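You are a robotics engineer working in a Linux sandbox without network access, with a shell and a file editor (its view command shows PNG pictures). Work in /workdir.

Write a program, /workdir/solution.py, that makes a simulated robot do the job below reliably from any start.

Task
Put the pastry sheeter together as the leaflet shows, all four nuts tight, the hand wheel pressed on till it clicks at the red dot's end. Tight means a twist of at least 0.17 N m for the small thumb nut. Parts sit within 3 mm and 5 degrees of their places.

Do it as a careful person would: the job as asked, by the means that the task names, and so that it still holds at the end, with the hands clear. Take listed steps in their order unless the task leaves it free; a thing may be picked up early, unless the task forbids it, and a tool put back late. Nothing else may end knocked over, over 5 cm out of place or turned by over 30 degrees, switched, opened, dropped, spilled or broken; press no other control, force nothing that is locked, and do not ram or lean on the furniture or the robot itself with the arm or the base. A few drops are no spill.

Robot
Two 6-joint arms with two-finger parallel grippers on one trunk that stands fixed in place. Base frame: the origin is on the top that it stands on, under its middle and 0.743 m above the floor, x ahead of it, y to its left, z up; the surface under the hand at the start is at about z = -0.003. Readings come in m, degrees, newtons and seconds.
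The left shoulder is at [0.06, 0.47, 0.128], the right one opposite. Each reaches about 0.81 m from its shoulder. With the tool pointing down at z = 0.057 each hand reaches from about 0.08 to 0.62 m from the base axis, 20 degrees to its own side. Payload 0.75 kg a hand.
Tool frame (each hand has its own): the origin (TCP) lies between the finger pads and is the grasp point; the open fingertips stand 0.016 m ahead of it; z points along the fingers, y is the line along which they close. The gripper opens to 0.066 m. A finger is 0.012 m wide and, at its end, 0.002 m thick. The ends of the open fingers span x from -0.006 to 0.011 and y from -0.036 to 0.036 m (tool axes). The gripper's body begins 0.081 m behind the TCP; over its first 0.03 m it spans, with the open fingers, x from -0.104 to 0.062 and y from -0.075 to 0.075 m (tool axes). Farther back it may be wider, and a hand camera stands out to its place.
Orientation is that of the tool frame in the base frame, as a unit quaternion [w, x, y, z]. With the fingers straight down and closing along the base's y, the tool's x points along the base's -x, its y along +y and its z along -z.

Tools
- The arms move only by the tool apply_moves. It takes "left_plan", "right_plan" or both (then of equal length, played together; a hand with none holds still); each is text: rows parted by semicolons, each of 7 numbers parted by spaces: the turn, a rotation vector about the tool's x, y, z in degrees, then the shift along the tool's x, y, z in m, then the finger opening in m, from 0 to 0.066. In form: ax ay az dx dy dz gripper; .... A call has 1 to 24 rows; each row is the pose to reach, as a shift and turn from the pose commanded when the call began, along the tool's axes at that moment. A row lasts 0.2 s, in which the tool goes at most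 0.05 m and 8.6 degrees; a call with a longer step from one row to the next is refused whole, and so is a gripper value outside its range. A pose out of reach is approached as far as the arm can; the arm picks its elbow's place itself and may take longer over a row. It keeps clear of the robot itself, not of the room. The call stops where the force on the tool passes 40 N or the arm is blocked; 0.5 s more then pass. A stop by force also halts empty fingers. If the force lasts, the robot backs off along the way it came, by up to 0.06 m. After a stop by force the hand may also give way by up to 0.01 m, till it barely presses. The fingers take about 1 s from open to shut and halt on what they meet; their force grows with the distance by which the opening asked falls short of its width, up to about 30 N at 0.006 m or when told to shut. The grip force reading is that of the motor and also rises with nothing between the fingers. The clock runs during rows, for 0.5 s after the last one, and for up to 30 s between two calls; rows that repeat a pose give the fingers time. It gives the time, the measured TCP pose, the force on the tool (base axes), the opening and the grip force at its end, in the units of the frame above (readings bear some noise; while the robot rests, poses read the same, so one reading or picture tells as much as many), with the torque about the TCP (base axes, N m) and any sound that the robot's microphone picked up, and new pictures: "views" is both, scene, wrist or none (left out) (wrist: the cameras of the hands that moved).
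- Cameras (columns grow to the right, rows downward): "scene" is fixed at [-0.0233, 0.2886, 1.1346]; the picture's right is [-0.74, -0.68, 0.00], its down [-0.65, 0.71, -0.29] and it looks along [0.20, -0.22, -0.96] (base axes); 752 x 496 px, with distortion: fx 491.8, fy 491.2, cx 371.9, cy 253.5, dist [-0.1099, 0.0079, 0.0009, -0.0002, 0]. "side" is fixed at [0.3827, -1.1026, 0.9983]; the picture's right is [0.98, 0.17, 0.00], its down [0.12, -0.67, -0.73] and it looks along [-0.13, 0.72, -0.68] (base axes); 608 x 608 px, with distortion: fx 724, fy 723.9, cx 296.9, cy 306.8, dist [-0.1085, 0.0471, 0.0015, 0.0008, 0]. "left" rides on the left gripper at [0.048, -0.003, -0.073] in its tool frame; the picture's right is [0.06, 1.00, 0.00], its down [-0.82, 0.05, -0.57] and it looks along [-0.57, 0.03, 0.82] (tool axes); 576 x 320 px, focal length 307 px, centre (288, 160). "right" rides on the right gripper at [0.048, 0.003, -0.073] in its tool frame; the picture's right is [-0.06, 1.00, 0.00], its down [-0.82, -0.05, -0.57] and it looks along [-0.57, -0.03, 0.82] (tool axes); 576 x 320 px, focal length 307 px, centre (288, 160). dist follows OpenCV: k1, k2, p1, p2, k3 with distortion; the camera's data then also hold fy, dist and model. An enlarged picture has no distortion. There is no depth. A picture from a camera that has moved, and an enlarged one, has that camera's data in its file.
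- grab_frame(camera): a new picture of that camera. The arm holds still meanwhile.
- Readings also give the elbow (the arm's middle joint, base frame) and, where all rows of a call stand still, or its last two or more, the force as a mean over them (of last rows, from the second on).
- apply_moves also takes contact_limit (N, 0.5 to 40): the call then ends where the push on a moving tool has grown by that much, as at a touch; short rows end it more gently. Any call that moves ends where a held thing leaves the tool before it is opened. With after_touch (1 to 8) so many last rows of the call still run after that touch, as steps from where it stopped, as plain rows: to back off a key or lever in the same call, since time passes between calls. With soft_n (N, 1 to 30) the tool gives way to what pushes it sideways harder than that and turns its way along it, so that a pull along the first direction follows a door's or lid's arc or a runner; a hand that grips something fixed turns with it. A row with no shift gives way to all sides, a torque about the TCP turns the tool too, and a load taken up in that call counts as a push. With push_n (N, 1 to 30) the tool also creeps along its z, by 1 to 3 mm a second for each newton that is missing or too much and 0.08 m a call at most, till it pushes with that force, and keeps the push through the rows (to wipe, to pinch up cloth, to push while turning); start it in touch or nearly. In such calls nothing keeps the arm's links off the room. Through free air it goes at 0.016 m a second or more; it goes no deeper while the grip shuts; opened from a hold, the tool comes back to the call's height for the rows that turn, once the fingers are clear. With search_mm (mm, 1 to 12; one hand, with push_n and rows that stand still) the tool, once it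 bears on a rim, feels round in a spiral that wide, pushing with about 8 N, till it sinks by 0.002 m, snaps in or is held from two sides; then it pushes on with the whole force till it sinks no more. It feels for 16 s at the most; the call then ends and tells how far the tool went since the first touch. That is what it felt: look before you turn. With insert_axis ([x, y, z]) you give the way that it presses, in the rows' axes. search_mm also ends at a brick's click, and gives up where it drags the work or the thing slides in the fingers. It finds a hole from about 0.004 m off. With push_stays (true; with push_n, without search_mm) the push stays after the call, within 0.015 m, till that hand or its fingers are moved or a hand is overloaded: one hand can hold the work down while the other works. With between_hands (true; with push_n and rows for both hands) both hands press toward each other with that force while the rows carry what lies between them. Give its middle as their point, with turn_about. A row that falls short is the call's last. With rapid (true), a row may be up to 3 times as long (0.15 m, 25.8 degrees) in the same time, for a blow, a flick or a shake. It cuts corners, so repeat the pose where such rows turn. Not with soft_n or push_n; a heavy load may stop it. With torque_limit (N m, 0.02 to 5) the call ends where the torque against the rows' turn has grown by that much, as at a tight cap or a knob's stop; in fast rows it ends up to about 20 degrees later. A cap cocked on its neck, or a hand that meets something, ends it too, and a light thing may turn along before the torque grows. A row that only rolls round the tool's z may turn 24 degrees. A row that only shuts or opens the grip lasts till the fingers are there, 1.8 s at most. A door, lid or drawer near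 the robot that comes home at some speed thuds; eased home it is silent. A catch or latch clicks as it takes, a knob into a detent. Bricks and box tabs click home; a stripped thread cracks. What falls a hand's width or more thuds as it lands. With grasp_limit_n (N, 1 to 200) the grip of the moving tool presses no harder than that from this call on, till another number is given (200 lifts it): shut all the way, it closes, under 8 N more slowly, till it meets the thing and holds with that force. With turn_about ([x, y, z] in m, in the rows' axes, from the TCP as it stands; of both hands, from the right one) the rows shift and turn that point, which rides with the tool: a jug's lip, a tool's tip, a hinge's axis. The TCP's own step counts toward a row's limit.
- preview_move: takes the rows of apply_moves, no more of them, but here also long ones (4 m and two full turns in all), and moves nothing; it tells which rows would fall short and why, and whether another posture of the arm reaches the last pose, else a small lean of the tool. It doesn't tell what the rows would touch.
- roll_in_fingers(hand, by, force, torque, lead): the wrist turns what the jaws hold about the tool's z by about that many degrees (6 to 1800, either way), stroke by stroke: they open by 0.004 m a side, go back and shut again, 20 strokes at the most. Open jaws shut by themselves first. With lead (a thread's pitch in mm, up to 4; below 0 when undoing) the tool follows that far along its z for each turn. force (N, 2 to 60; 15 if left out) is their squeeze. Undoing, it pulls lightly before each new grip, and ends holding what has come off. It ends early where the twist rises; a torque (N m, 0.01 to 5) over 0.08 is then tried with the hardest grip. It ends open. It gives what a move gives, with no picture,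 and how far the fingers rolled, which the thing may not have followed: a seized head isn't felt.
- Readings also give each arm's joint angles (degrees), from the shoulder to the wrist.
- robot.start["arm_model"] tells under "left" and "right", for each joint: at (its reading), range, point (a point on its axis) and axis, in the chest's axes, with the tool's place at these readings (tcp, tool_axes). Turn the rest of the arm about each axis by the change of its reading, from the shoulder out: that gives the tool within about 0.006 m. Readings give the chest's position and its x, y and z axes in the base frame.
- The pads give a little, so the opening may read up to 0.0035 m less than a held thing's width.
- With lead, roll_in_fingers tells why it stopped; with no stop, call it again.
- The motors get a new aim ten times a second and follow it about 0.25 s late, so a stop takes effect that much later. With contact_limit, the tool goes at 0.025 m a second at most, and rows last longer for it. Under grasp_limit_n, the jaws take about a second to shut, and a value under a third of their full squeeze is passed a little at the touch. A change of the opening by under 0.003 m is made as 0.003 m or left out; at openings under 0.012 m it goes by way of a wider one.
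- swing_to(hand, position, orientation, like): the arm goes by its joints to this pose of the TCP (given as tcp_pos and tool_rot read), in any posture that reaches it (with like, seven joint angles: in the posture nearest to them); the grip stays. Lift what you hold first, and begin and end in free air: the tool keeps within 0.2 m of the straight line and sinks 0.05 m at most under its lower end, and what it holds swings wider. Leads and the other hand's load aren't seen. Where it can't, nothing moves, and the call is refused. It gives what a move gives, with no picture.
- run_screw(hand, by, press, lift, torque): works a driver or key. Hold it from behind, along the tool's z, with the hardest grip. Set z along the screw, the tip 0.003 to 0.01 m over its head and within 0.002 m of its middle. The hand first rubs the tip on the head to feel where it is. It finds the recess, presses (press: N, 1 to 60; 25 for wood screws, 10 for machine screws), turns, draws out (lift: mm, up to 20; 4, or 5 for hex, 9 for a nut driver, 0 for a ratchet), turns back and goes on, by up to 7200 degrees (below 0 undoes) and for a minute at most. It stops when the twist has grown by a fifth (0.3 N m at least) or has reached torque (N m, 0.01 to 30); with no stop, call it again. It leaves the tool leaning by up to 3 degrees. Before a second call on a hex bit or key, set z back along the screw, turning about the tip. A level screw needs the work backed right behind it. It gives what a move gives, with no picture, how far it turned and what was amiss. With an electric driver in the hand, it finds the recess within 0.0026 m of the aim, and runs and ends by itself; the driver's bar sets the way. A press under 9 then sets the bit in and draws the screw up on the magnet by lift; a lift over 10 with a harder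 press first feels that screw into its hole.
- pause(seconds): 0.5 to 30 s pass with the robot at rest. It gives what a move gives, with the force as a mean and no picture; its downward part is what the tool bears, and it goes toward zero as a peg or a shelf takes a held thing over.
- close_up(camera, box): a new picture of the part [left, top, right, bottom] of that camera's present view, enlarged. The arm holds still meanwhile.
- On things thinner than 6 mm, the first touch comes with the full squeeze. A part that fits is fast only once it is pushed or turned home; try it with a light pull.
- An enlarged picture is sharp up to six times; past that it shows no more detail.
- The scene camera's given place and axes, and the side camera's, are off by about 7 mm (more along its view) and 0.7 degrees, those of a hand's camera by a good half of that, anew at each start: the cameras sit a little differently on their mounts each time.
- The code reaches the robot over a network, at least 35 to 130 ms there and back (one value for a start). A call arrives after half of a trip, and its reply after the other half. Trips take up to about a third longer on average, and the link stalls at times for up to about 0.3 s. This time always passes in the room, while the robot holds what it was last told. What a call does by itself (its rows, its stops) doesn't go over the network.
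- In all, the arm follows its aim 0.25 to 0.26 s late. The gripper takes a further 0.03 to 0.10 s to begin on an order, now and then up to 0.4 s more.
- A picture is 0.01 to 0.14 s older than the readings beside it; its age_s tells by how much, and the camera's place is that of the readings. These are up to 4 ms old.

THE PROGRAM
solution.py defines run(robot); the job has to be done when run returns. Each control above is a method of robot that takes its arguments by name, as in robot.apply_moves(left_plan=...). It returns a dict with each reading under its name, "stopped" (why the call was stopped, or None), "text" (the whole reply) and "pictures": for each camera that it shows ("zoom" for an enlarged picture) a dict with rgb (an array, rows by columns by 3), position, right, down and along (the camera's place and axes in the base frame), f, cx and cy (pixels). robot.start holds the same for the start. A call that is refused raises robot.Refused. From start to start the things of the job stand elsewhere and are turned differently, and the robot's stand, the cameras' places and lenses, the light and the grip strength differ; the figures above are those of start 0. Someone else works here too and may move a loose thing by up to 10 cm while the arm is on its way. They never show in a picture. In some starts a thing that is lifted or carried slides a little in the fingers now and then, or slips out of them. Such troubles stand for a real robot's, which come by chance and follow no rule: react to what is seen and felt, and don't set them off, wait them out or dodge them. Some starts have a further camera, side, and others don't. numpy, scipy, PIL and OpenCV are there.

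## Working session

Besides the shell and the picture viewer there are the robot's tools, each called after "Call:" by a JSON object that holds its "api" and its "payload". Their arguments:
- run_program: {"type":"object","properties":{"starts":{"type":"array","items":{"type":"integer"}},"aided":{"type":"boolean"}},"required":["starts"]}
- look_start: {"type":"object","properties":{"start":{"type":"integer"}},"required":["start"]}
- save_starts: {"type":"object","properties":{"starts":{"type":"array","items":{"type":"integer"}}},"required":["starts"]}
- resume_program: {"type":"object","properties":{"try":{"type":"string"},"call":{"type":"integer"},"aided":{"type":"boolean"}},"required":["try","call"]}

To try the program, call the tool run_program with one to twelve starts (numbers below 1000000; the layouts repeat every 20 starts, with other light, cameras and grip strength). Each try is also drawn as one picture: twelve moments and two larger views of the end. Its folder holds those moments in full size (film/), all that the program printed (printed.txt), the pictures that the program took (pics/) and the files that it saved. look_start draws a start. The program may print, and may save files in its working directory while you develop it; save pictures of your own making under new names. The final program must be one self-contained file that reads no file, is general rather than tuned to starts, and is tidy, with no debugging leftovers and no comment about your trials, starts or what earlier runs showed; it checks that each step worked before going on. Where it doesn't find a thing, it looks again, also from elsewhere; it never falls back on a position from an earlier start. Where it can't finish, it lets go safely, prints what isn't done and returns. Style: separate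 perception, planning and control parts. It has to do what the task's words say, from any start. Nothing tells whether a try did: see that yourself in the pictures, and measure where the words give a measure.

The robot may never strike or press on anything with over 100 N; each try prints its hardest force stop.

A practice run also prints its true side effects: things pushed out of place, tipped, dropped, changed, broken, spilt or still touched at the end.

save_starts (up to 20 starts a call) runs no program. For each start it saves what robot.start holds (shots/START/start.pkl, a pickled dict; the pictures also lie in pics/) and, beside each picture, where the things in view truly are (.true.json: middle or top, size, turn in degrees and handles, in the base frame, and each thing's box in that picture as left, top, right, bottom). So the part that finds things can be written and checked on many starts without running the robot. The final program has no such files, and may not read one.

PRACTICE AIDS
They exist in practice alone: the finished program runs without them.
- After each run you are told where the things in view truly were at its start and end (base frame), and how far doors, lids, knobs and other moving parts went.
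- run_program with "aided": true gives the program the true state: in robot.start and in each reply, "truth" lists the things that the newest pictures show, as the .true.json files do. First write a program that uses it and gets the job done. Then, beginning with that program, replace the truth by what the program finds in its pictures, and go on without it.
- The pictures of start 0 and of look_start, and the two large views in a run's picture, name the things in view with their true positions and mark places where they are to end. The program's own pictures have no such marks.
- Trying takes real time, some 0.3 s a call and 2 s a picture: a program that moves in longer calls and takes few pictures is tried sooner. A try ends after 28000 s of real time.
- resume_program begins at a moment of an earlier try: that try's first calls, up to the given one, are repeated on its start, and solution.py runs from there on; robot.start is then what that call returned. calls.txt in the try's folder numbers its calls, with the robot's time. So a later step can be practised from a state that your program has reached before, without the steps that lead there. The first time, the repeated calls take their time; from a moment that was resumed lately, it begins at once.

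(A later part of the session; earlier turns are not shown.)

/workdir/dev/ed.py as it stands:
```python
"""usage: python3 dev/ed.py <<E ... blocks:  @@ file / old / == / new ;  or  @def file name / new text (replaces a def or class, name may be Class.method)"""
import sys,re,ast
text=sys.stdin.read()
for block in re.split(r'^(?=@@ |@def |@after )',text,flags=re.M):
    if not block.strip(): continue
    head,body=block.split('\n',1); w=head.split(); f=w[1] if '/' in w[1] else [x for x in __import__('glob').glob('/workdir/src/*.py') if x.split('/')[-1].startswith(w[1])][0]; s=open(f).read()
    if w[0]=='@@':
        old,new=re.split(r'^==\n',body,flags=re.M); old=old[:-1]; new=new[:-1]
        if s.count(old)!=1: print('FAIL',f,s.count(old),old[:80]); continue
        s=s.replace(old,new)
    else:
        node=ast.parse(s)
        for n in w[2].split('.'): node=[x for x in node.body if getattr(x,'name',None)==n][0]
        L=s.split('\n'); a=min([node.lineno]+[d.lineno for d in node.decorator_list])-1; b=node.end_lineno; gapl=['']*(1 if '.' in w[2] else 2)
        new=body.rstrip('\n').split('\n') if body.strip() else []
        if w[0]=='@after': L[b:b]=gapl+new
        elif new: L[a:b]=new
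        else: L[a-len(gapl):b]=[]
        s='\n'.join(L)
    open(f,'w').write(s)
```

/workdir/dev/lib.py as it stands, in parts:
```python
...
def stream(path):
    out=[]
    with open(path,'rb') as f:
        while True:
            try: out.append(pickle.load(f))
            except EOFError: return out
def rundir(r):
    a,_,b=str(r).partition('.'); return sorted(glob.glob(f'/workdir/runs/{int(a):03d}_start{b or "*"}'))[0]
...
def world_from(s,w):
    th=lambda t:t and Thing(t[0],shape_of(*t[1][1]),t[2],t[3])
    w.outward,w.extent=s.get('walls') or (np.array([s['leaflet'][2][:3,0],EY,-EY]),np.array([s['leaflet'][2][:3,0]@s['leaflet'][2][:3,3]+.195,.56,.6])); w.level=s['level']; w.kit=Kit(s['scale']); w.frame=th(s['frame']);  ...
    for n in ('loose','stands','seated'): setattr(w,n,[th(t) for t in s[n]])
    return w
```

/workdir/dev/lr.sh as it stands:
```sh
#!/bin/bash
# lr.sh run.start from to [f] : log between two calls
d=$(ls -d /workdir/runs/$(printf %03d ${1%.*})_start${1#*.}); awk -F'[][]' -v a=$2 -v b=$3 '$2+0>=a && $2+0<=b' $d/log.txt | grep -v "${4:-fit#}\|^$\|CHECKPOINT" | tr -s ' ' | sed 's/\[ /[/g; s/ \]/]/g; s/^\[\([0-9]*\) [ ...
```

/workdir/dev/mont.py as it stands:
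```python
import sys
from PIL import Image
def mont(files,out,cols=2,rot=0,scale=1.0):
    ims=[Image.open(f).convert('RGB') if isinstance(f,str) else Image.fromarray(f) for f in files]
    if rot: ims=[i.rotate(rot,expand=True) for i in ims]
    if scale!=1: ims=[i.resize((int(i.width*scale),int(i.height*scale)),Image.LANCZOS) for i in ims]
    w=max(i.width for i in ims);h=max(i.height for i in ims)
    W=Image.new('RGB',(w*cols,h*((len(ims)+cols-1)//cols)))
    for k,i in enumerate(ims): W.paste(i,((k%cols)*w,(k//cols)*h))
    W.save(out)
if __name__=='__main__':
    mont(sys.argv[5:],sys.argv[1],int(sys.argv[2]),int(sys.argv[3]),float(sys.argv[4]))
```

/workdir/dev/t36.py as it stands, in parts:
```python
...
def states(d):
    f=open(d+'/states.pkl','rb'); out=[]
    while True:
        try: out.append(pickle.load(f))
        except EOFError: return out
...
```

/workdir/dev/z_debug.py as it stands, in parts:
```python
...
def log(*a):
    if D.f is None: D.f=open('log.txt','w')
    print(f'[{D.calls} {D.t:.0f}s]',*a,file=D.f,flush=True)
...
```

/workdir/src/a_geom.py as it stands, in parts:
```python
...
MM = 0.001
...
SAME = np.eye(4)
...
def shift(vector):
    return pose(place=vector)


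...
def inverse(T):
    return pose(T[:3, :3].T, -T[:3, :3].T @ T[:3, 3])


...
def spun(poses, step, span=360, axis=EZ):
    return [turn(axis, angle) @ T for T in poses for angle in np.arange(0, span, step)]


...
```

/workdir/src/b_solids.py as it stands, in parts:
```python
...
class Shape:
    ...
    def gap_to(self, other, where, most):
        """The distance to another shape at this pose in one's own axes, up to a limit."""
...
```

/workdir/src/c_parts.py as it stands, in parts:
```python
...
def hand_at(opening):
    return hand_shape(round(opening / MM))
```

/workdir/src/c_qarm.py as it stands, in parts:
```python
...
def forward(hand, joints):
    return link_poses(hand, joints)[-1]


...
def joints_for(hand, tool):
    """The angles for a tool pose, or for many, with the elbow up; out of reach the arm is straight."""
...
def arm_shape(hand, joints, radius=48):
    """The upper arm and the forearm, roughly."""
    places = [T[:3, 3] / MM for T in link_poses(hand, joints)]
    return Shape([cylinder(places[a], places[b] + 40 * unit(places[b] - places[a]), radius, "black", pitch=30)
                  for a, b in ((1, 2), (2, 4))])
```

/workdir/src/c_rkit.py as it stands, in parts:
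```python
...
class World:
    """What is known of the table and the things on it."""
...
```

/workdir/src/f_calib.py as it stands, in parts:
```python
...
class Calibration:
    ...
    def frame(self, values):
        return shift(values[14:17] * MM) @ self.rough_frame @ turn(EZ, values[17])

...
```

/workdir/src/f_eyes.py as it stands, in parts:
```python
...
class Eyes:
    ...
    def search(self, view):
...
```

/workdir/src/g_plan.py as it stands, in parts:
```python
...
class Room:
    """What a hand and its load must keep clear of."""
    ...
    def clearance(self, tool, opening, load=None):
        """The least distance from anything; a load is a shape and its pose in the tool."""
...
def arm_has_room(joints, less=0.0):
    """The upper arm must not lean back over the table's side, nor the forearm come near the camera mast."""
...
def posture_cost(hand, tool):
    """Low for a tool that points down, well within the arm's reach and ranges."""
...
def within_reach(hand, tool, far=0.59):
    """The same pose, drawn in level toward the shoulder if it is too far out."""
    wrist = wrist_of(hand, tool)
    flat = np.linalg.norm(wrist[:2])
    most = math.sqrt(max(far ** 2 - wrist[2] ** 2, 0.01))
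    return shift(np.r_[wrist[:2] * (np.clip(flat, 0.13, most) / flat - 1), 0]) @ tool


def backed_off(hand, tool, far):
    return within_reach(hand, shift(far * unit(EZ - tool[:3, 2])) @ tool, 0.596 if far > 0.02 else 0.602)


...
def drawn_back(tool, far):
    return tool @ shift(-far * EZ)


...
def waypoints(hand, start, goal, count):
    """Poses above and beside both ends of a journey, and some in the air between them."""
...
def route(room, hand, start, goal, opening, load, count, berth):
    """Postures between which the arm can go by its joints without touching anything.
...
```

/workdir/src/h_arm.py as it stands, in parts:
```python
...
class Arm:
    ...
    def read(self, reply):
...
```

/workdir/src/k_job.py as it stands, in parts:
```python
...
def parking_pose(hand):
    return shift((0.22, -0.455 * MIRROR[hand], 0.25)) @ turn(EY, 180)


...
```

```bash
cd /workdir && grep -n "nut" -A4 src/c_parts.py | head -30; sed -n 215,472p src/g_plan.py
```

```text
70:def nut_solids():
71-    return ([cylinder((0, 0, 4), (0, 0, 16), 11.3, "brass", 0.8, 1.5),
72-             cylinder((0, 0, 0), (0, 0, 4), 7, "brass")],
73-            [circle((0, 0, 16), EZ, 4.1), circle((0, 0, 0), -EZ, 4.1)])
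74-
--
123:    "nut": nut_solids,
124-    "wheel": wheel_solids,
125-    "roller rest": roller_rest_solids,
126-    "guard holder": guard_holder_solids,
127-    "wheel stand": wheel_stand_solids,
    drop: float = 0.0       # how far short of the seat it is let go
    span: float = 0.0       # how far a nut is turned in one stroke

    def tool(self, world):
        return (world.frame.where @ self.where @ self.twin if self.action == "seat" else self.where) @ self.grip.tool


class Planner:
    """Finds the cheapest chain of grips that gets a thing into its seat: straight, by way
    of the table, or from hand to hand. It begins where the thing lies, or with a hold."""
    REGRIP, HANDOVER = 1.0, 6.0

    def __init__(self, world, thing, seat, start, caution=1.0):
        self.world, self.kit, self.thing, self.seat, self.start = world, world.kit, thing, seat, start
        self.part, self.room = PARTS[thing.kind], Room(world, but=thing, caution=caution)
        self.room.level -= 1.5 * MM
        self.twins = np.array(self.kit.twins(thing.kind))
        self.ways_round = np.array(self.kit.ways_round(thing.kind))
        self.way = world.frame.where @ seat @ [self.kit.sized(T) for T in self.part.way]
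        self.holds = [Hold(hand, grip) for hand in HANDS for grip in self.kit.grips(thing.kind)]
        self.brushing = np.array([max(map(self.leaflet_cost, self.way @ T)) for T in self.ways_round])

    def leaflet_cost(self, where):
        leaflet, berth = self.world.leaflet, 10 * MM
        free = self.thing.shape.gap_to(leaflet.shape, inverse(where) @ leaflet.where, berth) if leaflet else berth
        return max(0, berth - free) / (2 * MM)

    def wariness(self, tool):
        """A pose like one at which a step has failed is less welcome."""
        return sum(max(0, 2 - sum(np.divide(gap(tool, T), (0.02, 20)))) for T in self.world.mishaps)

    def reaching(self, hand, tools):
        lowest = (tools[..., 2, :3] @ FINGER_CORNERS.T).min(-1) + tools[..., 2, 3] - self.room.level
        return (0.8 * posture_cost(hand, tools) + 0.3 * blindness_cost(tools)
                + nearness_cost(np.minimum(lowest, Room.AMPLE)))

    def gripping(self, action, hold, where):
        """The cost and the step of a grip on the thing where it rests."""
        def nearness(step):
            tool = step.where @ grip.tool
            least = min(self.room.clearance(T, step.opening) for T in (tool, backed_off(hand, tool, 0.03)))
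            return (max(0, nearness_cost(least) - 0.5) + 0.1 * posture_cost(hand, raised(hand, tool, 0.03))
                    + (step.opening < wider(grip.width)) + self.wariness(tool))

        hand, grip, poses = hold.hand, hold.grip, where @ self.twins
        return cheapest([(cost + grip.cost + self.REGRIP, Step(action, self.thing, hand, grip, T, wider(grip.width, by)))
                         for cost, T in zip(self.reaching(hand, poses @ grip.tool), poses)
                         for by in (16 * MM, 7 * MM)], nearness)

    def carrying_in(self, hold, turns):
        """The cost of the postures on the way into the seat, for each of some turns against it."""
        tools = self.way[:, None] @ turns @ hold.grip.tool
        looking_away = tools[..., :3, :3] @ GAZE @ (self.world.frame.where[:3, :3] @ self.part.outward)
        costs = (1.5 * posture_cost(hold.hand, tools) + blindness_cost(tools) + (slant_of(tools[..., :3, 2]) / 45) ** 2
                 + (4 * np.maximum(0, looking_away)) ** 2)
        return costs.max(0) + (0 if hold.grip.seats else NEVER)

    def seating(self, hold):
        @functools.lru_cache(maxsize=None)
        def nearness_at(index, far, opening):
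            tool = self.world.frame.where @ self.seat @ self.part.short_by(far * MM) @ self.ways_round[index] @ grip.tool
            return nearness_cost(self.room.clearance(tool, opening))

        def nearness(option):
            index, drop = option
            cost = min(nearness_at(index, drop, wider(grip.width, by * MM)) + more for by, more in ((6, 0), (1, 4)))
            cost += self.wariness(step_for(*option).tool(self.world))
            return cost if cost == NEVER else cost + 0.5 * max(
                *(nearness_at(index, far, grip.width) for far in range(length, drop, -4)),
                *(nearness_cost(self.room.clearance(T, grip.width)) for T in self.way @ self.ways_round[index] @ grip.tool))

        def step_for(index, drop):
            return Step("seat", self.thing, hold.hand, grip, self.seat, twin=self.ways_round[index], drop=drop * MM)

        grip, length = hold.grip, round(np.linalg.norm(self.part.way[-1][:3, 3]) / MM)
        cost, option = cheapest([(cost + (drop - self.part.drops[0]) / 12, (index, drop)) for drop in self.part.drops
                                 for index, cost in enumerate(self.carrying_in(hold, self.ways_round) + self.brushing)],
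                                nearness)
        return cost, option and step_for(*option)

    def screwing(self, hold):
        """The same for a nut: the longer the strokes that the hand can make, the better."""
        grip, turns = hold.grip, np.array(spun([SAME], -5, -360))
        costs = self.carrying_in(hold, turns)
        for index in np.flatnonzero(costs < NEVER):
            tool = self.world.frame.where @ self.seat @ turns[index] @ grip.tool
            costs[index] += nearness_cost(self.room.clearance(tool, wider(grip.width, 10 * MM))) + 0.5 * self.wariness(tool)
        cost, first, span = min((np.roll(costs, -first)[:span // 5 + 1].max() + 400 / span - 2.75, first, span)
                                for first in range(len(turns)) for span in range(35, 150, 10))
        return cost, Step("seat", self.thing, hold.hand, grip, self.seat, twin=turns[first], span=span)

    def meeting_cost(self, cosine):
        """Two hands meet best at about a right angle, and on a large thing."""
        cost = self.HANDOVER * (1 + (self.thing.shape.radius < 0.03)) + 4 * cosine ** 2
        return np.where((cosine < 0.4) & (cosine > -0.72), cost, NEVER)

    def handing_over(self, giver, taker):
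        """The left hand comes at the thing from the left, the right one from the right."""
        def crowding(step):
            return self.wariness(step.tool(self.world)) + sum(
                nearness_cost(self.room.clearance(step.where @ grip.tool, WIDEST, load) - 10 * MM) - 0.6
                for grip in (giver.grip, step.grip) for load in [(self.thing.shape, inverse(grip.tool))])

        opening, options = wider(taker.grip.width), []
        places = [shift(place) @ turn(EY, -pitch) @ turn(EX, roll) for pitch in (0, 25) for roll in (-15, 0, 15)
                  for place in itertools.product((0.17, 0.25, 0.33), (-0.1, 0, 0.1), (0.14, 0.2, 0.26))]
        for tool in self.twins @ taker.grip.tool:
            along = {giver.hand: giver.grip.tool[:3, 2], taker.hand: tool[:3, 2]}
            cost = self.meeting_cost(along["left"] @ along["right"]) + taker.grip.cost
            if cost < NEVER:
                cost += nearness_cost(hand_at(wider(giver.grip.width, 8 * MM)).gap_to(
                    hand_at(opening), inverse(giver.grip.tool) @ tool, Room.AMPLE) - 3 * MM)
            if cost < NEVER:
                up, across = -unit(along["left"] + along["right"]), unit(along["right"] - along["left"])
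                poses = places @ pose([np.cross(across, up), across, up]) @ shift(-self.thing.shape.middle)
                costs = posture_cost(giver.hand, poses @ giver.grip.tool) + posture_cost(taker.hand, poses @ tool)
                grip = replace(taker.grip, tool=tool)
                options += [(cost + 0.1 * more + 3 * T[2, 3] - 0.4, Step("take over", self.thing, taker.hand, grip, T, opening))
                            for more, T in zip(costs, poses)]
        return cheapest(options, crowding)

    def spots(self, count, faces):
        """Random poses on the table with free room round them."""
        chance = np.random.default_rng(0)
        for index, face in enumerate(faces):
            lie = shift(self.world.level * EZ) @ self.kit.lie(self.thing.kind, face)
            tries = (shift((x, y, 0)) @ turn(EZ, yaw) @ lie
                     for x, y, yaw in chance.uniform((0.03, -0.3, 0), (0.5, 0.3, 360), (12 * count, 3)))
            free = (T for T in tries if np.hypot(*T[:2, 3]) > 0.14 and self.room.gap_round(self.thing.shape, T) > 12 * MM)
            yield from itertools.islice(free, count // 4 if index else count)

    def bounds(self, nodes):
        """Lower bounds of the cost of each step; the second node is the seat."""
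        lengths = np.full((len(nodes),) * 2, NEVER, np.float32)
        rests = [index for index, node in enumerate(nodes) if not isinstance(node, Hold) and index != 1]
        rows = {hand: [index for index, node in enumerate(nodes) if isinstance(node, Hold) and node.hand == hand]
                for hand in HANDS}
        tools = {hand: self.twins[:, None] @ [nodes[index].grip.tool for index in rows[hand]] for hand in HANDS}
        for hand, other in OTHER.items():
            extra = np.array([nodes[index].grip.cost for index in rows[hand]])
            lengths[rows[hand], 1] = [min(self.carrying_in(nodes[index], self.ways_round) + self.brushing)
                                      for index in rows[hand]]
            for rest in rests:
                costs = self.reaching(hand, nodes[rest] @ tools[hand]).min(0) + extra + self.REGRIP
                lengths[rest, rows[hand]] = lengths[rows[hand], rest] = costs
            cosines = np.einsum("ak,tbk->tab", tools[other][0, :, :3, 2], tools[hand][..., :3, 2])
            lengths[np.ix_(rows[other], rows[hand])] = self.meeting_cost(cosines).min(0) + extra
        return lengths

    def plan(self, spots, bound):
        """The cost of the best chain under a bound, and its first step."""
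        nodes = [self.start, self.seat, *self.holds, *self.spots(spots, self.part.faces[:self.part.steady])]

        @functools.lru_cache(maxsize=None)
        def link(a, b):
            if not isinstance(nodes[a], Hold):
                return self.gripping("pick up", nodes[b], nodes[a])
            if isinstance(nodes[b], Hold):
                return self.handing_over(nodes[a], nodes[b])
            if b != 1:
                return self.gripping("set down", nodes[a], nodes[b])
            return self.screwing(nodes[a]) if self.thing.kind == "nut" else self.seating(nodes[a])

        cost, path = lazy_path(self.bounds(nodes), lambda a, b: link(a, b)[0], 1500, bound)
        return cost, path and link(*path[:2])[1]


def next_step(world, starts, seat):
    """The next step toward getting one of some like things into a seat.

    Each start is a thing with its pose or its hold. Where there is no way with a berth
    round everything, the hand may pass closer, and in the end brush by."""
    for spots, bound, caution in ((0, 6.5, 1), (240, NEVER, 1), (240, NEVER, 0), (240, NEVER, -1)):
        best = None
        for thing, start in starts:
            cost, step = Planner(world, thing, seat, start, caution).plan(spots, bound - 0.3 * (best is not None))
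            if step:
                bound, best = cost, step
        if best:
            return best
    return None


def parking_step(world, thing, hold):
    """The step that puts a held thing down anywhere, on any face."""
    planner = Planner(world, thing, SAME, hold)
    spots = sorted(planner.spots(120, planner.part.faces),
                   key=lambda spot: planner.reaching(hold.hand, spot @ planner.twins @ hold.grip.tool).min())
    return next(filter(None, (planner.gripping("set down", hold, spot)[1] for spot in spots)), None)


def vacant_seats(world, kind):
    """The far ones come first, as a hand that reaches for them leans over the near ones."""
    taken = [thing.where[:2, 3] for thing in world.seated if thing.kind == kind]
    seats = [seat for seat in map(world.kit.sized, PARTS[kind].seats)
             if all(np.linalg.norm(seat[:2, 3] - place) > 0.025 for place in taken)]
    return sorted(seats, key=lambda seat: -min(
        np.linalg.norm((world.frame.where @ seat)[:3, 3] - shoulder) for shoulder in SHOULDER.values()))


def pressing_pose(room, hand, point):
    """The cost and the tool pose in which shut fingers stand best to press down on a point."""
    turns = spun([turn(EY, 180 - lean) @ T for lean in (0, 20, 35, 50) for T in spun([SAME], 45)], 30)
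    tools = shift(point + 7 * MM * EZ) @ turns @ shift(-FINGERTIP)
    costs = posture_cost(hand, tools) + blindness_cost(tools) + 9 * (1 + tools[:, 2, 2])
    return cheapest(zip(costs, tools), lambda tool: 3 * nearness_cost(room.clearance(tool, 0) - 2 * MM))


def viewpoint(mount, target, azimuth, elevation, distance, upright):
    """The tool pose from which the hand's camera sees a point clear of the fingers."""
    along = -turn(EZ, azimuth)[:3, :3] @ turn(EY, -elevation)[:3, 0]
    right = upright * unit(np.cross(along, EZ))
    camera = pose(np.column_stack([right, np.cross(along, right), along]), target - distance * along)
    return camera @ turn(EX, -6) @ inverse(mount)


def viewpoints(room, hand, mount, target, distances, elevations=(40, 52, 64, 76)):
    """The reachable, free tool poses that look at a point, the easiest first."""
    poses = [viewpoint(mount, target, azimuth, elevation, distance, upright) for distance in distances
             for azimuth in range(0, 360, 20) for elevation in elevations for upright in SIDES]
    ranked = sorted(((posture_cost(hand, T), T) for T in poses), key=lambda entry: entry[0])
    return (T for cost, T in ranked if cost < 3 and room.clearance(T, WIDEST) >= 0.9 * Room.AMPLE)


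def lookout(room, arm, picture, shape, scenes, play, known):
    """The tool pose from which an arm's camera best measures a part.

    A scene is a pose of the part and the other arm's bodies then. Known is the
    covariance of the part's pose without this camera."""
    target = np.mean([moved(T, shape.middle) for T, _ in scenes], 0)

    def vagueness(view, where, bodies):
        screens = [(other, T, 0.0) for other, T, _ in room.bodies + bodies]
        drawing = Drawing(view, [(shape, SAME)], where, screens + fingers_in(view, arm))
        seen = np.linalg.inv(drawing.firmness(where) + np.linalg.inv(spread(30, 30))) + View.bias(view, where)
        left = known - known @ np.linalg.solve(known + seen, known)
        return np.linalg.norm(np.sqrt(np.diag(left)) / play) + 15 / (len(drawing.points) + 1)

    def cost(tool):
        view = picture.taken_from(tool @ arm.mount)
        return 0.02 * posture_cost(arm.hand, tool) + np.mean([vagueness(view, *scene) for scene in scenes])

    crowd = [body for _, bodies in scenes for body in bodies]
    options = [T for T in viewpoints(copy.copy(room).add(crowd), arm.hand, arm.mount, target,
                                     (0.19, 0.25, 0.32, 0.42), (15, 28, 42, 58))]
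    ranked = sorted(options[::len(options) // 90 + 1], key=cost)
    return next((T for T in ranked if links_are_clear(arm.hand, T, crowd)), None)


def spread_out(postures, count):
    """The first of these postures and some more that differ as much as can be."""
    chosen = postures[:1]
    while 0 < len(chosen) < count:
        chosen.append(max(postures, key=lambda joints: np.linalg.norm(
            (np.array(chosen) - joints) * (3, 2, 2, 1, 1, 0.5), axis=1).min()))
    return chosen
```

```bash
cd /workdir && cat > dev/t37.py <<'E'
import re,glob,sys,collections,numpy as np
res=collections.defaultdict(list)
for f in sorted(glob.glob(f'runs/{int(sys.argv[1]):03d}_*/log.txt')):
    fits=[];ms=[];kind=None
    for l in open(f):
        if 'PLAN' in l or 'END' in l:
            if ms: a=np.array(ms[:4]); res[kind].append((round(np.median(a[:,0]),2),round(np.median(a[:,1]),2),f[14:-8]+':'+call))
            ms=[];fits=[]
            m=re.search(r'PLAN seat: (.*) (left|right)',l); kind=m and m[1]; call=l[1:].split()[0]
        m=re.search(r'fit#\d+ (.*) s=([-\d.]+)/',l)
        if m: fits=[] if m[1]=='frame' else fits+[float(m[2])]
        if ' err ' in l and len(fits)>=5: ms.append((max(fits[0],fits[3],fits[4]),max(fits[1],fits[2])))
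for k,v in res.items():
    print(k,'side',[(float(a),float(b),c) for a,b,c in sorted(v)[:3]],'own',[(float(a),float(b),c) for a,b,c in sorted(v,key=lambda e:e[1])[:2]])
E
python3 dev/t37.py 51; dev/lr.sh 51.40 225 275; dev/lr.sh 51.38 1340 1415
```

```text
pan side [(0.5, 0.46, '45:206'), (0.52, 0.55, '38:160'), (0.54, 0.52, '37:187')] own [(0.5, 0.46, '45:206'), (0.57, 0.48, '39:274')]
brass bearing side [(0.54, 0.6, '41:223'), (0.54, 0.73, '43:208'), (0.56, 0.58, '39:375')] own [(0.6, 0.52, '38:198'), (0.57, 0.56, '36:197')]
steel roller side [(0.5, 0.64, '36:324'), (0.52, 0.74, '44:335'), (0.56, 0.78, '38:301')] own [(0.62, 0.62, '43:326'), (0.5, 0.64, '36:324')]
blue block side [(0.57, 0.71, '43:365'), (0.6, 0.63, '36:428'), (0.6, 0.72, '43:418')] own [(0.68, 0.57, '36:358'), (0.68, 0.57, '38:337')]
white roller side [(0.58, 0.82, '45:512'), (0.62, 0.85, '41:601'), (0.62, 0.86, '36:477')] own [(0.69, 0.72, '39:570'), (0.66, 0.77, '42:481')]
black bearing side [(0.58, 0.65, '39:650'), (0.61, 0.56, '45:549'), (0.62, 0.63, '36:572')] own [(0.66, 0.5, '39:608'), (0.7, 0.55, '37:577')]
board side [(0.66, 0.78, '43:623'), (0.67, 0.67, '41:766'), (0.68, 0.7, '43:667')] own [(0.67, 0.67, '41:766'), (0.68, 0.7, '43:667')]
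guard side [(0.62, 0.78, '39:796'), (0.66, 0.74, '41:883'), (0.67, 0.83, '38:707')] own [(0.72, 0.56, '43:707'), (0.72, 0.6, '36:697')]
bar side [(0.58, 0.76, '41:1006'), (0.6, 0.78, '39:882'), (0.61, 0.8, '43:757')] own [(0.8, 0.64, '41:934'), (0.75, 0.64, '45:776')]
nut side [(0.24, 0.41, '44:1511'), (0.44, 0.76, '43:1248'), (0.45, 0.73, '45:1475')] own [(0.24, 0.41, '44:1511'), (0.56, 0.53, '43:1081')]
wheel side [(0.5, 0.64, '43:1694'), (0.51, 0.64, '43:1769'), (0.52, 0.67, '43:1934')] own [(0.5, 0.64, '43:1694'), (0.51, 0.64, '43:1769')]
232 IDENT board [352 474] face 0 [352 477] T[.5 1 -.3 .1]
233 PLAN pick up: pan left lean 45 drop 0 span 0 at [.36 .25 .01] 1.3s
251 PICKED pan w=42.4/42.8 off [0 -.2 .7 1.5 -.1 -1.6]
251 PLAN take over: pan right lean 64 drop 0 span 0 at [.17 .01 .14] 1.5s
267 PICKED pan w=42.4/42.8 off [.3 .4 .3 -.5 -.1 .1]
267 PLAN seat: pan right lean 8 drop 0 span 0 at [0 0 .01] .1s
267 SETBACK there is no free way for the arm
268 PLAN seat: pan right lean 8 drop 0 span 0 at [0 0 .01] .1s
268 SETBACK there is no free way for the arm
268 PLAN seat: pan right lean 8 drop 0 span 0 at [0 0 .01] .1s
268 SETBACK there is no free way for the arm
268 PLAN set down: pan right lean 8 drop 0 span 0 at [.12 .11 -0] 1.1s
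268 SETBACK there is no free way for the arm
268 PLAN set down: pan right lean 8 drop 0 span 0 at [.12 .09 -0] 1.2s
268 SETBACK there is no free way for the arm
268 PLAN set down: pan right lean 8 drop 0 span 0 at [.23 -.2 -0] 1.2s
268 SETBACK there is no free way for the arm
268 PLAN set down: pan right lean 8 drop 0 span 0 at [.23 -.2 -0] 1.3s
268 SETBACK there is no free way for the arm
268 PLAN set down: pan right lean 8 drop 0 span 0 at [.04 -.18 -0] 1.3s
268 SETBACK there is no free way for the arm
268 PLAN set down: pan right lean 8 drop 0 span 0 at [.49 -.29 -0] 1.3s
268 SETBACK there is no free way for the arm
268 PLAN set down: pan right lean 8 drop 0 span 0 at [.07 -.2 -0] 1.3s
268 SETBACK there is no free way for the arm
268 CRASH Traceback (most recent call last):
1344 WATCH from [-116 264 214]
1349 z=145 err [-.1 -.1 .3 .7 -.5 0] F [-3 3 -2] slip [-.4 -.7 -.5] T[-167.8 -49.7 -26.8 43.7]
1352 z=130 err [.2 -.1 .2 .1 -.1 .4] F [0 0 2] slip [-.4 -.6 -.5] T[-167.2 -5.1 -12.4 43.8]
1356 z=123 err [-.1 -.1 .3 .3 .1 2.6] F [0 -1 6] slip [-.4 -.7 -.6] T[-167.5 -5.1 -7.4 -21.3]
1359 z=132 err [.2 .3 -.3 -0 .3 -.5] F [0 1 -3] slip [-.3 -.8 -.6] T[-167.2 -5.4 -12.9 44.3]
1362 z=130 err [.1 -.1 -.2 -.2 .4 -.6] F [-1 1 0] slip [-.3 -.8 -.5] T[-166.9 -5.6 -11.5 44.2]
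1366 z=123 err [-.2 .2 -.1 .2 .1 2.6] F [2 -2 1] slip [-.2 -.9 -.6] T[-167.4 -5.2 -7.5 -2.9]
1369 z=132 err [.8 -0 -.1 -.7 -.2 -4.2] F [-2 1 -2] slip [-.2 -1 -.5] T[-166.5 -49.9 -9.1 44.1]
1372 z=130 err [.1 .2 .1 -.1 -.8 .2] F [3 -2 2] slip [-.2 -.9 -.5] T[-167.1 -49.3 -12.3 43.9]
1375 z=130 err [.1 -.2 -.1 .9 .1 -.6] F [1 -1 0] slip [-.1 -.9 -.4] T[-168 -5.3 -11.5 44.1]
1379 z=123 err [.1 .1 .2 .2 .1 2.6] F [2 -4 2] slip [-.1 -1 -.5] T[-167.4 -5.2 -7.5 -21.2]
1382 z=132 err [.3 0 .1 .1 .4 -3.4] F [-1 1 -2] slip [-.1 -1 -.5] T[-167.3 -5.6 -9.9 43.9]
1385 z=130 err [-.5 .7 .1 -1.6 -1.6 3] F [1 -2 -2] slip [-0 -1 -.6] T[-165.6 -48.6 -15 43.9]
1388 z=130 err [.4 -.1 -.3 1.2 1.4 -2] F [0 -1 1] slip [-0 -1 -.5] T[-168.3 -51.5 -10 44.3]
1391 z=130 err [.3 -.2 -.2 -.1 1.5 -.3] F [-1 1 -1] slip [0 -1 -.4] T[-167.1 -51.6 -11.8 44.2]
1395 z=123 err [.3 -.1 .5 .4 .3 2.6] F [1 -3 2] slip [0 -1.3 -.5] T[-167.6 -5.2 -7.4 -21.5]
1398 z=132 err [.4 -0 0 .4 .2 -4] F [0 0 -2] slip [.1 -1.3 -.4] T[-167.6 -5.3 -9.4 44]
1401 z=130 err [.4 -.1 .2 .7 0 -.8] F [0 0 -2] slip [.1 -1.3 -.4] T[-167.9 -5.1 -11.3 43.8]
1405 z=123 err [-.3 -0 .5 .4 .2 2.6] F [3 -2 2] slip [.1 -1.5 -.4] T[-167.6 -5.2 -7.5 -21.5]
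1408 z=132 err [-.1 .2 -.2 .1 1 -1.7] F [-2 3 -2] slip [.1 -1.5 -.3] T[-167.3 -51.1 -11.7 44.2]
1411 z=130 err [-0 -.1 0 .3 .1 -1.3] F [-2 3 -1] slip [.1 -1.5 -.3] T[-167.5 -5.3 -1.8 44]
1412 SETBACK the nut does not go into its place
1413 PLAN seat: nut left lean 0 drop 0 span 145 at [.08 .03 .12] .1s
```

```bash
cd /workdir && cat dev/lib.py | head -30; cat > dev/t38.py <<'E'
exec(open('/workdir/dev/lib.py').read())
np.set_printoptions(precision=3,linewidth=200,suppress=True)
d=rundir('51.40'); J={}
for c,h,s,g,r,*_ in stream(d+'/moves.pkl'): J[h]=r
st=list(stream(d+'/states.pkl'))[-1][2]; w=world_from(st['world'],World()); w.loose=[t for t in w.loose if t.kind!='pan']
L,R=forward('left',J['left']),forward('right',J['right'])
print(J,L,R,w.frame.where[:3,3],sep='\n')
room=Room(w,more=[(hand_at(.042),R,.02),(arm_shape('right',J['right']),SAME,.02)])
print('clear',room.clearance(L,.052),Room(w).clearance(L,.052),arm_has_room(J['left']),arm_has_room(J['left'],.01),posture_cost('left',L))
for s,T,b in room.bodies:
    g=hand_at(.052).gap_to(s,inverse(L)@T,.05)
    if g<.04: print(getattr(s,'tag',None),T[:3,3],g,b)
for e in ((30,.012),(120,.006)): print(route(room,'left',L,parking_pose('left'),.052,None,*e))
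E
python3 dev/t38.py
```

```text
import glob, pickle, json, sys, time, os
for _f in sorted(glob.glob('/workdir/src/[a-y]_*.py')):
    exec(compile(open(_f).read(), _f, 'exec'))
from PIL import Image
sys.path.insert(0,'/workdir/dev')
from mont import mont
np.set_printoptions(precision=2, suppress=True, linewidth=170)
def overlay(pic, groups, screens=(), up=2, img=None):
    im = cv2.resize(pic.rgb, None, fx=up, fy=up, interpolation=cv2.INTER_CUBIC) if img is None else img
    for members, where in groups:
        p,t,rim = visible_edges(pic, members, where, screens)
        px,n = drawn(pic, where, p, t)
        for a,b,r in zip(px,n,rim):
            d=b[::-1]*(1,-1)*0.8
            cv2.line(im, tuple(((a*up-0.5-d)*16).astype(int)), tuple(((a*up-0.5+d)*16).astype(int)), (255,0,255) if r else (0,255,255), 1, cv2.LINE_AA, 4)
    return im
def show(T): 
    s=to_step(T); return np.r_[s[:3]/DEG, s[3:]/MM]
def load(f): return Picture(pickle.load(open(f,'rb')))
def readlog(run):
    out=[]
    with open(f'/workdir/runs/{run}/log.pkl','rb') as f:
        while True:
            try: out.append(pickle.load(f))
            except EOFError: break
    return out
def rtcp(r,h):
    q=r[h+'_tool_rot']; return pose(Rotation.from_quat([q[1],q[2],q[3],q[0]]).as_matrix(),r[h+'_tcp_pos'])
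def truth(s): return json.load(open(f'/workdir/shots/{s%20}/pics/000_scene.true.json'))['things']
def true_frame(th):
{'left': array([ 66.297,   2.259, 134.538, 128.995,  28.129,  37.173]), 'right': array([ 68.756,   2.542, 127.604, 121.22 ,  22.031,  46.984])}
[[ 0.012 -1.    -0.006  0.17 ]
 [-0.44   0.    -0.898  0.037]
 [ 0.898  0.013 -0.44   0.119]
 [ 0.     0.     0.     1.   ]]
[[ 0.001  1.     0.003  0.17 ]
 [ 0.449 -0.003  0.894 -0.01 ]
 [ 0.894  0.001 -0.449  0.142]
 [ 0.     0.     0.     1.   ]]
[0.297 0.021 0.   ]
clear 0.0006810723360899766 0.014999999999999998 True True 3.3344703894783527
None [0.164 0.242 0.021] 0.024625640069443053 0.002
None [0.297 0.021 0.   ] 0.03176137880609667 0.0005
None [ 0.17  -0.01   0.142] 0.020681072336089977 0.02
None
None
```

```bash
cd /workdir && cat >> dev/t38.py <<'E'
for i,T in enumerate(itertools.islice(waypoints('left',L,parking_pose('left'),30),16)): print(i,T[:3,3],joints_for('left',T).round(),round(float(posture_cost('left',T)),1),round(room.clearance(T,.052)*1000,1))
print(room.clearance(parking_pose('left'),.052), w.extent, w.outward)
for far in (.03,.07,.12): T=drawn_back(L,far); print(joints_for('left',T).round(),round(float(posture_cost('left',T)),1),round(room.clearance(T,.052)*1000,1))
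E
python3 dev/t38.py | tail -22
```

```text
0 [0.17  0.037 0.149] [ 66.  -2. 132. 118.  24.  50.] 3.4 -8.2
1 [0.17  0.053 0.144] [ 65.  -4. 136. 118.  26.  48.] 3.4 3.4
2 [0.17  0.037 0.189] [ 66.  -7. 129.  98.  22.  71.] 3.6 13.3
3 [0.17  0.074 0.178] [ 63. -12. 136. 101.  25.  66.] 3.4 15.0
4 [0.17  0.037 0.239] [ 66. -12. 123.  72.  23.  99.] 3.5 15.0
5 [0.17  0.101 0.221] [ 60. -21. 135.  79.  28.  89.] inf 15.0
6 [0.17  0.037 0.299] [ 66. -15. 114.  50.  29. 123.] inf 15.0
7 [0.171 0.132 0.272] [ 55. -30. 131.  61.  37. 108.] inf 15.0
8 [0.17  0.037 0.369] [ 66. -15. 101.  36.  38. 140.] inf 15.0
9 [0.171 0.17  0.331] [ 47. -37. 124.  52.  51. 119.] inf 15.0
10 [0.22  0.037 0.149] [ 58.   2. 128. 106.  30.  57.] 3.3 -7.7
11 [0.195 0.08  0.149] [ 57.  -7. 138. 108.  31.  54.] 3.3 15.0
12 [0.145 0.08  0.149] [ 68. -11. 142. 122.  24.  46.] 3.4 15.0
13 [0.12  0.037 0.149] [ 76.  -5. 136. 137.  19.  36.] 3.9 -8.3
14 [ 0.145 -0.006  0.149] [ 74.   3. 126. 127.  19.  44.] 3.8 -14.8
15 [ 0.195 -0.006  0.149] [ 65.   6. 122. 112.  24.  56.] 3.4 -15.4
0.014999999999999998 [0.768 0.557 0.583] [[ 1.     0.006  0.   ]
 [ 0.     1.     0.   ]
 [-0.    -1.    -0.   ]]
[ 64.  -4. 139. 122.  28.  43.] 3.3 12.3
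[ 60. -12. 143. 111.  29.  53.] 3.3 15.0
[ 52. -24. 147.  93.  34.  68.] inf 15.0
```

```bash
cd /workdir && python3 dev/ed.py <<'E'
@@ g_plan
            yield backed_off(hand, tool, far)
        for T in spun([SAME], 60):
            yield within_reach(hand, shift(T[:3, :3] @ (0.05, 0, 0.03)) @ tool)
==
            yield backed_off(hand, tool, far)
            yield within_reach(hand, drawn_back(tool, far / 2))
        for T in spun([SAME], 60):
            yield within_reach(hand, shift(T[:3, :3] @ (0.05, 0, 0.03)) @ tool)
        for joints in joints_for(hand, tool) + chance.normal(0, (4, 5, 7, 10, 10, 10), (count // 10, 6)):
            yield forward(hand, joints)
@@ h_arm
        for effort in ((30, 12 * MM), (120, 6 * MM)):
==
        for effort in ((30, 12 * MM), (120, 6 * MM), (200, 1 * MM)):
E
time python3 dev/t38.py | sed -n 14,26p; sed -n 1,63p src/c_qarm.py
```

```text
None [ 0.17  -0.01   0.142] 0.020681072336089977 0.02
[[ 63.337  -4.858 139.241 120.994  28.442  43.855]
 [  5.356 -37.524 118.395  -0.     99.129   5.356]]
[[ 63.337  -4.858 139.241 120.994  28.442  43.855]
 [  5.356 -37.524 118.395  -0.     99.129   5.356]]
0 [0.17  0.037 0.149] [ 66.  -2. 132. 118.  24.  50.] 3.4 -8.2
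1 [0.17  0.053 0.144] [ 65.  -4. 136. 118.  26.  48.] 3.4 3.4
2 [0.17  0.051 0.125] [ 65.  -1. 137. 126.  28.  40.] 3.3 4.7
3 [0.17  0.037 0.189] [ 66.  -7. 129.  98.  22.  71.] 3.6 13.3
4 [0.17  0.074 0.178] [ 63. -12. 136. 101.  25.  66.] 3.4 15.0
5 [0.17  0.069 0.134] [ 63.  -5. 139. 121.  28.  44.] 3.3 15.0
6 [0.17  0.037 0.239] [ 66. -12. 123.  72.  23.  99.] 3.5 15.0
7 [0.17  0.101 0.221] [ 60. -21. 135.  79.  28.  89.] inf 15.0
# =============================================================================
# The arms' kinematics; joint angles are in degrees
# =============================================================================

SHOULDER = {"left": np.array([0.06, 0.47, 0.128]), "right": np.array([0.06, -0.47, 0.128])}
MIRROR = {"left": -1, "right": 1}
LINKS = np.array([(0, 0, 0), (0, 0, 0), (0.05955, 0, 0.3), (0, 0, 0.2), (0, 0, 0.1), (0, 0, 0.1998)])
UPPER_ARM, FOREARM, WRIST_TO_TOOL = np.linalg.norm(LINKS[2]), 0.3, LINKS[5, 2]
LOWEST = np.array([-175, -104, 2, -175, -105, -175])
HIGHEST = np.array([175, 70, 178, 175, 126, 175])
MASSES = [(0, (0, 0, 0)), (0.8, (0.02, 0, 0.2)), (0.32, (0, 0, 0.1)), (0.41, (0, 0, 0.05)),
          (0.12, (0, 0, 0.05)), (0.8, (0.01, 0, -0.1))]
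SOFTNESS = np.array([0.7, 0.2, 0.25, 0.8, 1.2, 3])      # degrees for each N m
FINGERTIP = np.array([2.3, 0, 16]) * MM
GAZE = np.array([-0.55, 0, 0.835])      # of a hand's camera
FINGER_CORNERS = FINGERTIP + np.outer(SIDES, 5 * MM * EX)


def link_poses(hand, joints):
    poses, T = [], shift(SHOULDER[hand])
    for index, (link, angle) in enumerate(zip(LINKS, joints)):
        c, s = math.cos(angle * DEG), math.sin(angle * DEG)
        if index in (0, 3, 5):
            s *= MIRROR[hand]
            T = T @ pose(((c, -s, 0), (s, c, 0), (0, 0, 1)), link)
        else:
            T = T @ pose(((c, 0, s), (0, 1, 0), (-s, 0, c)), link)
        poses.append(T)
    return poses


def forward(hand, joints):
    return link_poses(hand, joints)[-1]


def wrist_of(hand, tool):
    """Where the wrist lies from the shoulder."""
    return tool[..., :3, 3] - WRIST_TO_TOOL * tool[..., :3, 2] - SHOULDER[hand]


def joints_for(hand, tool):
    """The angles for a tool pose, or for many, with the elbow up; out of reach the arm is straight."""
    x, y, z = wrist_of(hand, tool).T
    far = np.sqrt(x * x + y * y + z * z)
    waist, lean = np.arctan2(y, x), np.arctan2(np.hypot(x, y), z)
    upper, fore = (np.arccos(np.clip((a * a + far * far - b * b) / (2 * a * far), -1, 1))
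                   for a, b in ((UPPER_ARM, FOREARM), (FOREARM, UPPER_ARM)))
    shoulder, slope = lean - upper - math.atan2(LINKS[2, 0], LINKS[2, 2]), lean + fore
    cw, sw, cs, ss = np.cos(waist), np.sin(waist), np.cos(slope), np.sin(slope)
    ahead, left, up = tool.T[:3, :3].swapaxes(0, 1)
    out, side = cw * ahead + sw * left, cw * left - sw * ahead
    under, along, mirror = cs * out - ss * up, ss * out + cs * up, MIRROR[hand]
    return np.array([mirror * waist, shoulder, slope - shoulder, mirror * np.arctan2(side[2], under[2]),
                     np.arccos(np.clip(along[2], -1, 1)), mirror * np.arctan2(along[1], -along[0])]).T / DEG


def joint_axes(hand, poses):
    return np.array([MIRROR[hand] * T[:3, 2] if index in (0, 3, 5) else T[:3, 1]
                     for index, T in enumerate(poses)])


def gravity_torques(hand, joints):
    poses = link_poses(hand, joints)
real	0m0.913s
user	0m1.229s
sys	0m0.036s
```

```bash
cd /workdir && for s in 36 37 38 39 41 42 43 44 45; do grep -v "fit#" runs/051_start$s/log.txt | grep -B2 "SEATED pan" | tr -s ' ' | sed 's/\[ /[/g; s/ \]/]/g; s/^\[\([0-9]*\) [0-9]*s\]/\1/; s/\. / /g; s/\.\]/]/g; s/slip \[[^]]*\]//' | tr '\n' '|'; echo; done; grep -n "def pan_solids" -A12 src/c_parts.py; grep -n "def frame_solids" -A26 src/c_parts.py
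```

```text
176 z=18 err [0.7 0 0 0.3 -0.3 0.3] F [0 1 1]  T[-0.3 -0.7 -1.4 -0]|179 z=12 err [0.4 0.6 0 -2.2 -0.4 1.4] F [-2 -4 1]  T[0.2 -0.6 -0.6 -0]|183 SEATED pan [0 -0.2 0 2.1 0.3 -0.4] s=0.47 ok=1 T[-2 -1 -0.2 0]|
203 z=18 err [-0.8 0.4 0 0.6 0.3 0.2] F [1 0 1]  T[0.3 -0.6 0.5 -0]|206 z=12 err [0.1 -0.1 0.1 -0.1 -0.9 -0.2] F [4 -5 -2]  T[-0.1 -0 0.8 -0.1]|210 SEATED pan [0.1 -0.1 -0 -0.3 -0.6 -0.7] s=0.52 ok=1 T[-0.4 -2 0.6 0]|
177 z=18 err [0 -0.1 0.1 0.7 0.5 -1.4] F [0 0 0]  T[0.3 0.5 0.3 0.9]|180 z=12 err [-0.3 0.1 0 0.5 0 0.8] F [0 0 2]  T[0.5 -0.1 0 -0]|184 SEATED pan [0 -0.3 0 -0.6 0.1 0.3] s=0.44 ok=1 T[1 0 0.8 0]|
290 z=17 err [-0.2 -0.4 0.7 -0.5 0.3 -0.2] F [0 0 1]  T[0.4 0.7 0.3 0.3]|293 z=11 err [-1.8 -0.3 0.4 -1 1.2 0.4] F [0 0 6]  T[-0.2 0.5 -0.7 -0.4]|297 SEATED pan [0.2 0.2 -0 0.2 -0.4 -0.8] s=0.57 ok=1 T[-0.2 2 -0.3 0]|
191 z=18 err [-0.3 0.1 0.4 0.4 -0.4 -1.4] F [3 -4 -2]  T[-0.4 0.4 -0.2 -0.4]|194 z=12 err [0.4 -0.1 -0.1 0.4 0.5 1.6] F [0 -1 2]  T[-0.5 0.5 -0.2 0.1]|198 SEATED pan [0.4 0.1 -0.3 -0.6 0.3 0.3] s=0.47 ok=1 T[-0.1 1 0.4 0]|
177 z=17 err [-0.2 0.1 -0.2 -0.7 -0.1 -0.1] F [0 0 1]  T[-0.3 0.1 0.5 0.2]|180 z=11 err [0.2 -0.1 -0.3 0.5 0.6 -0.4] F [0 -1 5]  T[-0.5 0.4 0.3 0.3]|184 SEATED pan [0.5 -0.1 -0.1 0 0.5 -0.7] s=0.52 ok=1 T[1 1 -0.1 0]|
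187 z=19 err [0.3 0.1 0.4 -0.3 -1.1 -0.6] F [-4 4 -1]  T[0.5 0.2 0.1 0.6]|190 z=13 err [-0.4 0.2 -0 -1.4 1.1 0.7] F [-3 4 3]  T[-0 0.6 0.3 0]|194 SEATED pan [-0.1 -0.1 -0.2 -0.3 -0.6 -0.7] s=0.44 ok=1 T[-1.4 1.7 -0 0]|
194 z=18 err [0.5 -0.4 -0.2 -0.7 0.8 -2] F [0 -1 0]  T[1.7 0.3 -0.3 0.2]|197 z=12 err [-0 0.3 0 1 -0 1.7] F [2 -5 -2]  T[0.9 0.3 -0 -0]|201 SEATED pan [-0.3 -0.2 -0.6 -1 -0.1 0.4] s=0.40 ok=1 T[2 0.2 -0.3 0]|
224 z=17 err [-0.2 -0.1 -0 -0.6 0.7 0.3] F [1 -1 1]  T[0.6 -0.7 0.1 1]|227 z=11 err [-0.1 -0.1 -0.1 -1.1 1.1 0.8] F [1 -1 4]  T[-0.1 -0.3 0.1 1.1]|231 SEATED pan [-0.1 0.8 -0.4 1.1 0.1 -1] s=0.30 ok=1 T[-1 -0.2 -0.1 1]|
37:def pan_solids():
38-    solids = [box((-74, 74), (-23, 23), (0, 2), "steel", 0.9, 3)]
39-    for s in SIDES:
40-        solids += [box((-74, 74), (s * 21, s * 23), (2, 13), "steel", 0.8, 3),
41-                   box((s * 72, s * 74), (-21, 21), (2, 13), "steel", 0.8, 3)]
42-    for solid in solids:
43-        in_round_corner = (np.abs(solid.edges[:, :2]) > (70, 19)).all(1)
44-        solid.edges = solid.edges[~in_round_corner]
45-    return solids, []
46-
47-
48-def roller_solids(drive_end, colour):
49-    solids = [cylinder((-60, 0, 0), (60, 0, 0), 18.1, colour, 0.8, 3)]
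8:def frame_solids():
9-    solids = [box((-105, 105), (-80, 80), (0, 12), "green", 3, 4)]
10-    for end in SIDES:
11-        post, pocket = (end * 79, end * 91), (end * 72.1, end * 79)
12-        solids += [box(post, (-12.5, 12.5), (12, 28), "green"),
13-                   box(pocket, (-35.7, -24.5), (70, 74), "green")]
14-        for s in SIDES:
15-            flank = [(12.5, 12), (39, 12), (39, 110.2), (14.5, 110.2), (12.5, 107.2)]
16-            lip = [(3.3, 74), (5.6, 74), (5.6, 109.4), (4.6, 109.4), (3.3, 105.4)]
17-            solids += [prism(post, [(s * y, z) for y, z in flank], "green"),
18-                       prism(pocket, [(s * y - 30.1, z) for y, z in lip], "green", 0.1),
19-                       cylinder((end * 85, s * 26, 110.2), (end * 85, s * 26, 127), 2.9, "steel", taper=1),
20-                       cylinder((end * 45, s * 49, 12), (end * 45, s * 49, 26.1), 3.95, "steel", taper=2)]
21-    return solids + [cylinder((88, -60, 11), (88, -60, 12.6), 7.1, "red", 0.05)], []
22-
23-
24-def block_solids(height, notch_above, notch_below, colour):
25-    xs, low, high = (-9.5, 9.5), 5.3 * notch_below, height - 5.3 * notch_above
26-    slope = [(2.5, low), (7.05, 0), (7.05, height), (2.5, high)]
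27-    flank = [(7.05, 0), (11.1, 0), (12.1, 1), (12.1, height - 1), (11.1, height), (7.05, height)]
28-    lip = [(9.5, 0), (7.8, 0), (6.5, 2.1), (6.5, height - 2.1), (7.8, height), (9.5, height)]
29-    solids = [box(xs, (-2.5, 2.5), (low, high), colour, 0.2, 1.3)]
30-    for s in SIDES:
31-        solids += [prism(xs, [(s * y, z) for y, z in outline], colour, 0.2, 1.3) for outline in (slope, flank)]
32-        solids += [polyhedron([(u * x, s * y, z) for x, z in lip for y in (12.1, 17.05)], colour, 0.2, 1.3)
33-                   for u in SIDES]
34-    return solids, []
```

```bash
cd /workdir && cat > dev/t39.py <<'E'
import re,glob,sys,collections,numpy as np
res=collections.defaultdict(list)
for f in sorted(glob.glob(f'runs/{int(sys.argv[1]):03d}_*/log.txt')):
    for l in open(f):
        m=re.search(r'SEATED (.*?) \[.*T\[(.*)\]',l)
        if m and m[1]!='nut': v=np.array(m[2].split(),float); res[m[1]].append((round(float(np.linalg.norm(v[:3])),1),v.tolist(),f[14:-8]))
for k,v in res.items(): print(k,[e for e in sorted(v)[::-1] if e[0]<20][:3])
E
python3 dev/t39.py 51
```

```text
pan [(2.2, [-1.4, 1.7, -0.0, 0.0], '43'), (2.2, [-2.0, -1.0, -0.2, 0.0], '36'), (2.1, [-0.4, -2.0, 0.6, 0.0], '37')]
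brass bearing [(1.8, [0.6, 1.7, 0.1, 0.0], '43'), (1.3, [-0.4, 1.2, 0.4, 0.0], '44'), (1.2, [0.3, 1.0, 0.6, 1.0], '38')]
steel roller [(1.7, [1.4, 0.8, -0.6, 0.0], '43'), (1.4, [-1.1, 0.8, -0.2, 0.0], '41'), (1.4, [-1.3, 0.0, -0.6, 1.0], '42')]
blue block [(1.8, [0.6, 1.7, 0.4, 0.0], '43'), (1.5, [-0.7, -1.3, -0.0, 0.0], '37'), (1.4, [-0.9, -1.0, 0.2, 0.0], '42')]
white roller [(2.2, [1.9, 1.2, -0.1, 0.0], '44'), (1.4, [1.2, -0.8, 0.1, 0.0], '45'), (1.3, [-1.0, 0.0, -0.9, 0.0], '42')]
black bearing [(1.4, [0.6, 1.3, -0.2, 0.0], '44'), (1.3, [1.3, -0.1, -0.2, -1.0], '44'), (1.2, [-0.2, -1.1, -0.3, 0.0], '45')]
board [(1.2, [1.0, -0.3, 0.5, 1.0], '38'), (1.2, [-1.0, -0.6, -0.3, 0.0], '42'), (1.1, [1.0, 0.4, 0.3, 0.0], '44')]
guard [(1.8, [1.3, -1.2, 0.3, 0.0], '44'), (1.8, [-0.6, -1.7, 0.1, 0.0], '37'), (1.3, [1.0, -0.4, 0.8, 0.0], '38')]
bar [(1.6, [-0.7, 1.4, -0.4, 0.0], '36'), (1.5, [0.8, 0.8, 1.0, 1.0], '43'), (1.3, [0.4, -1.2, -0.0, -1.0], '44')]
```

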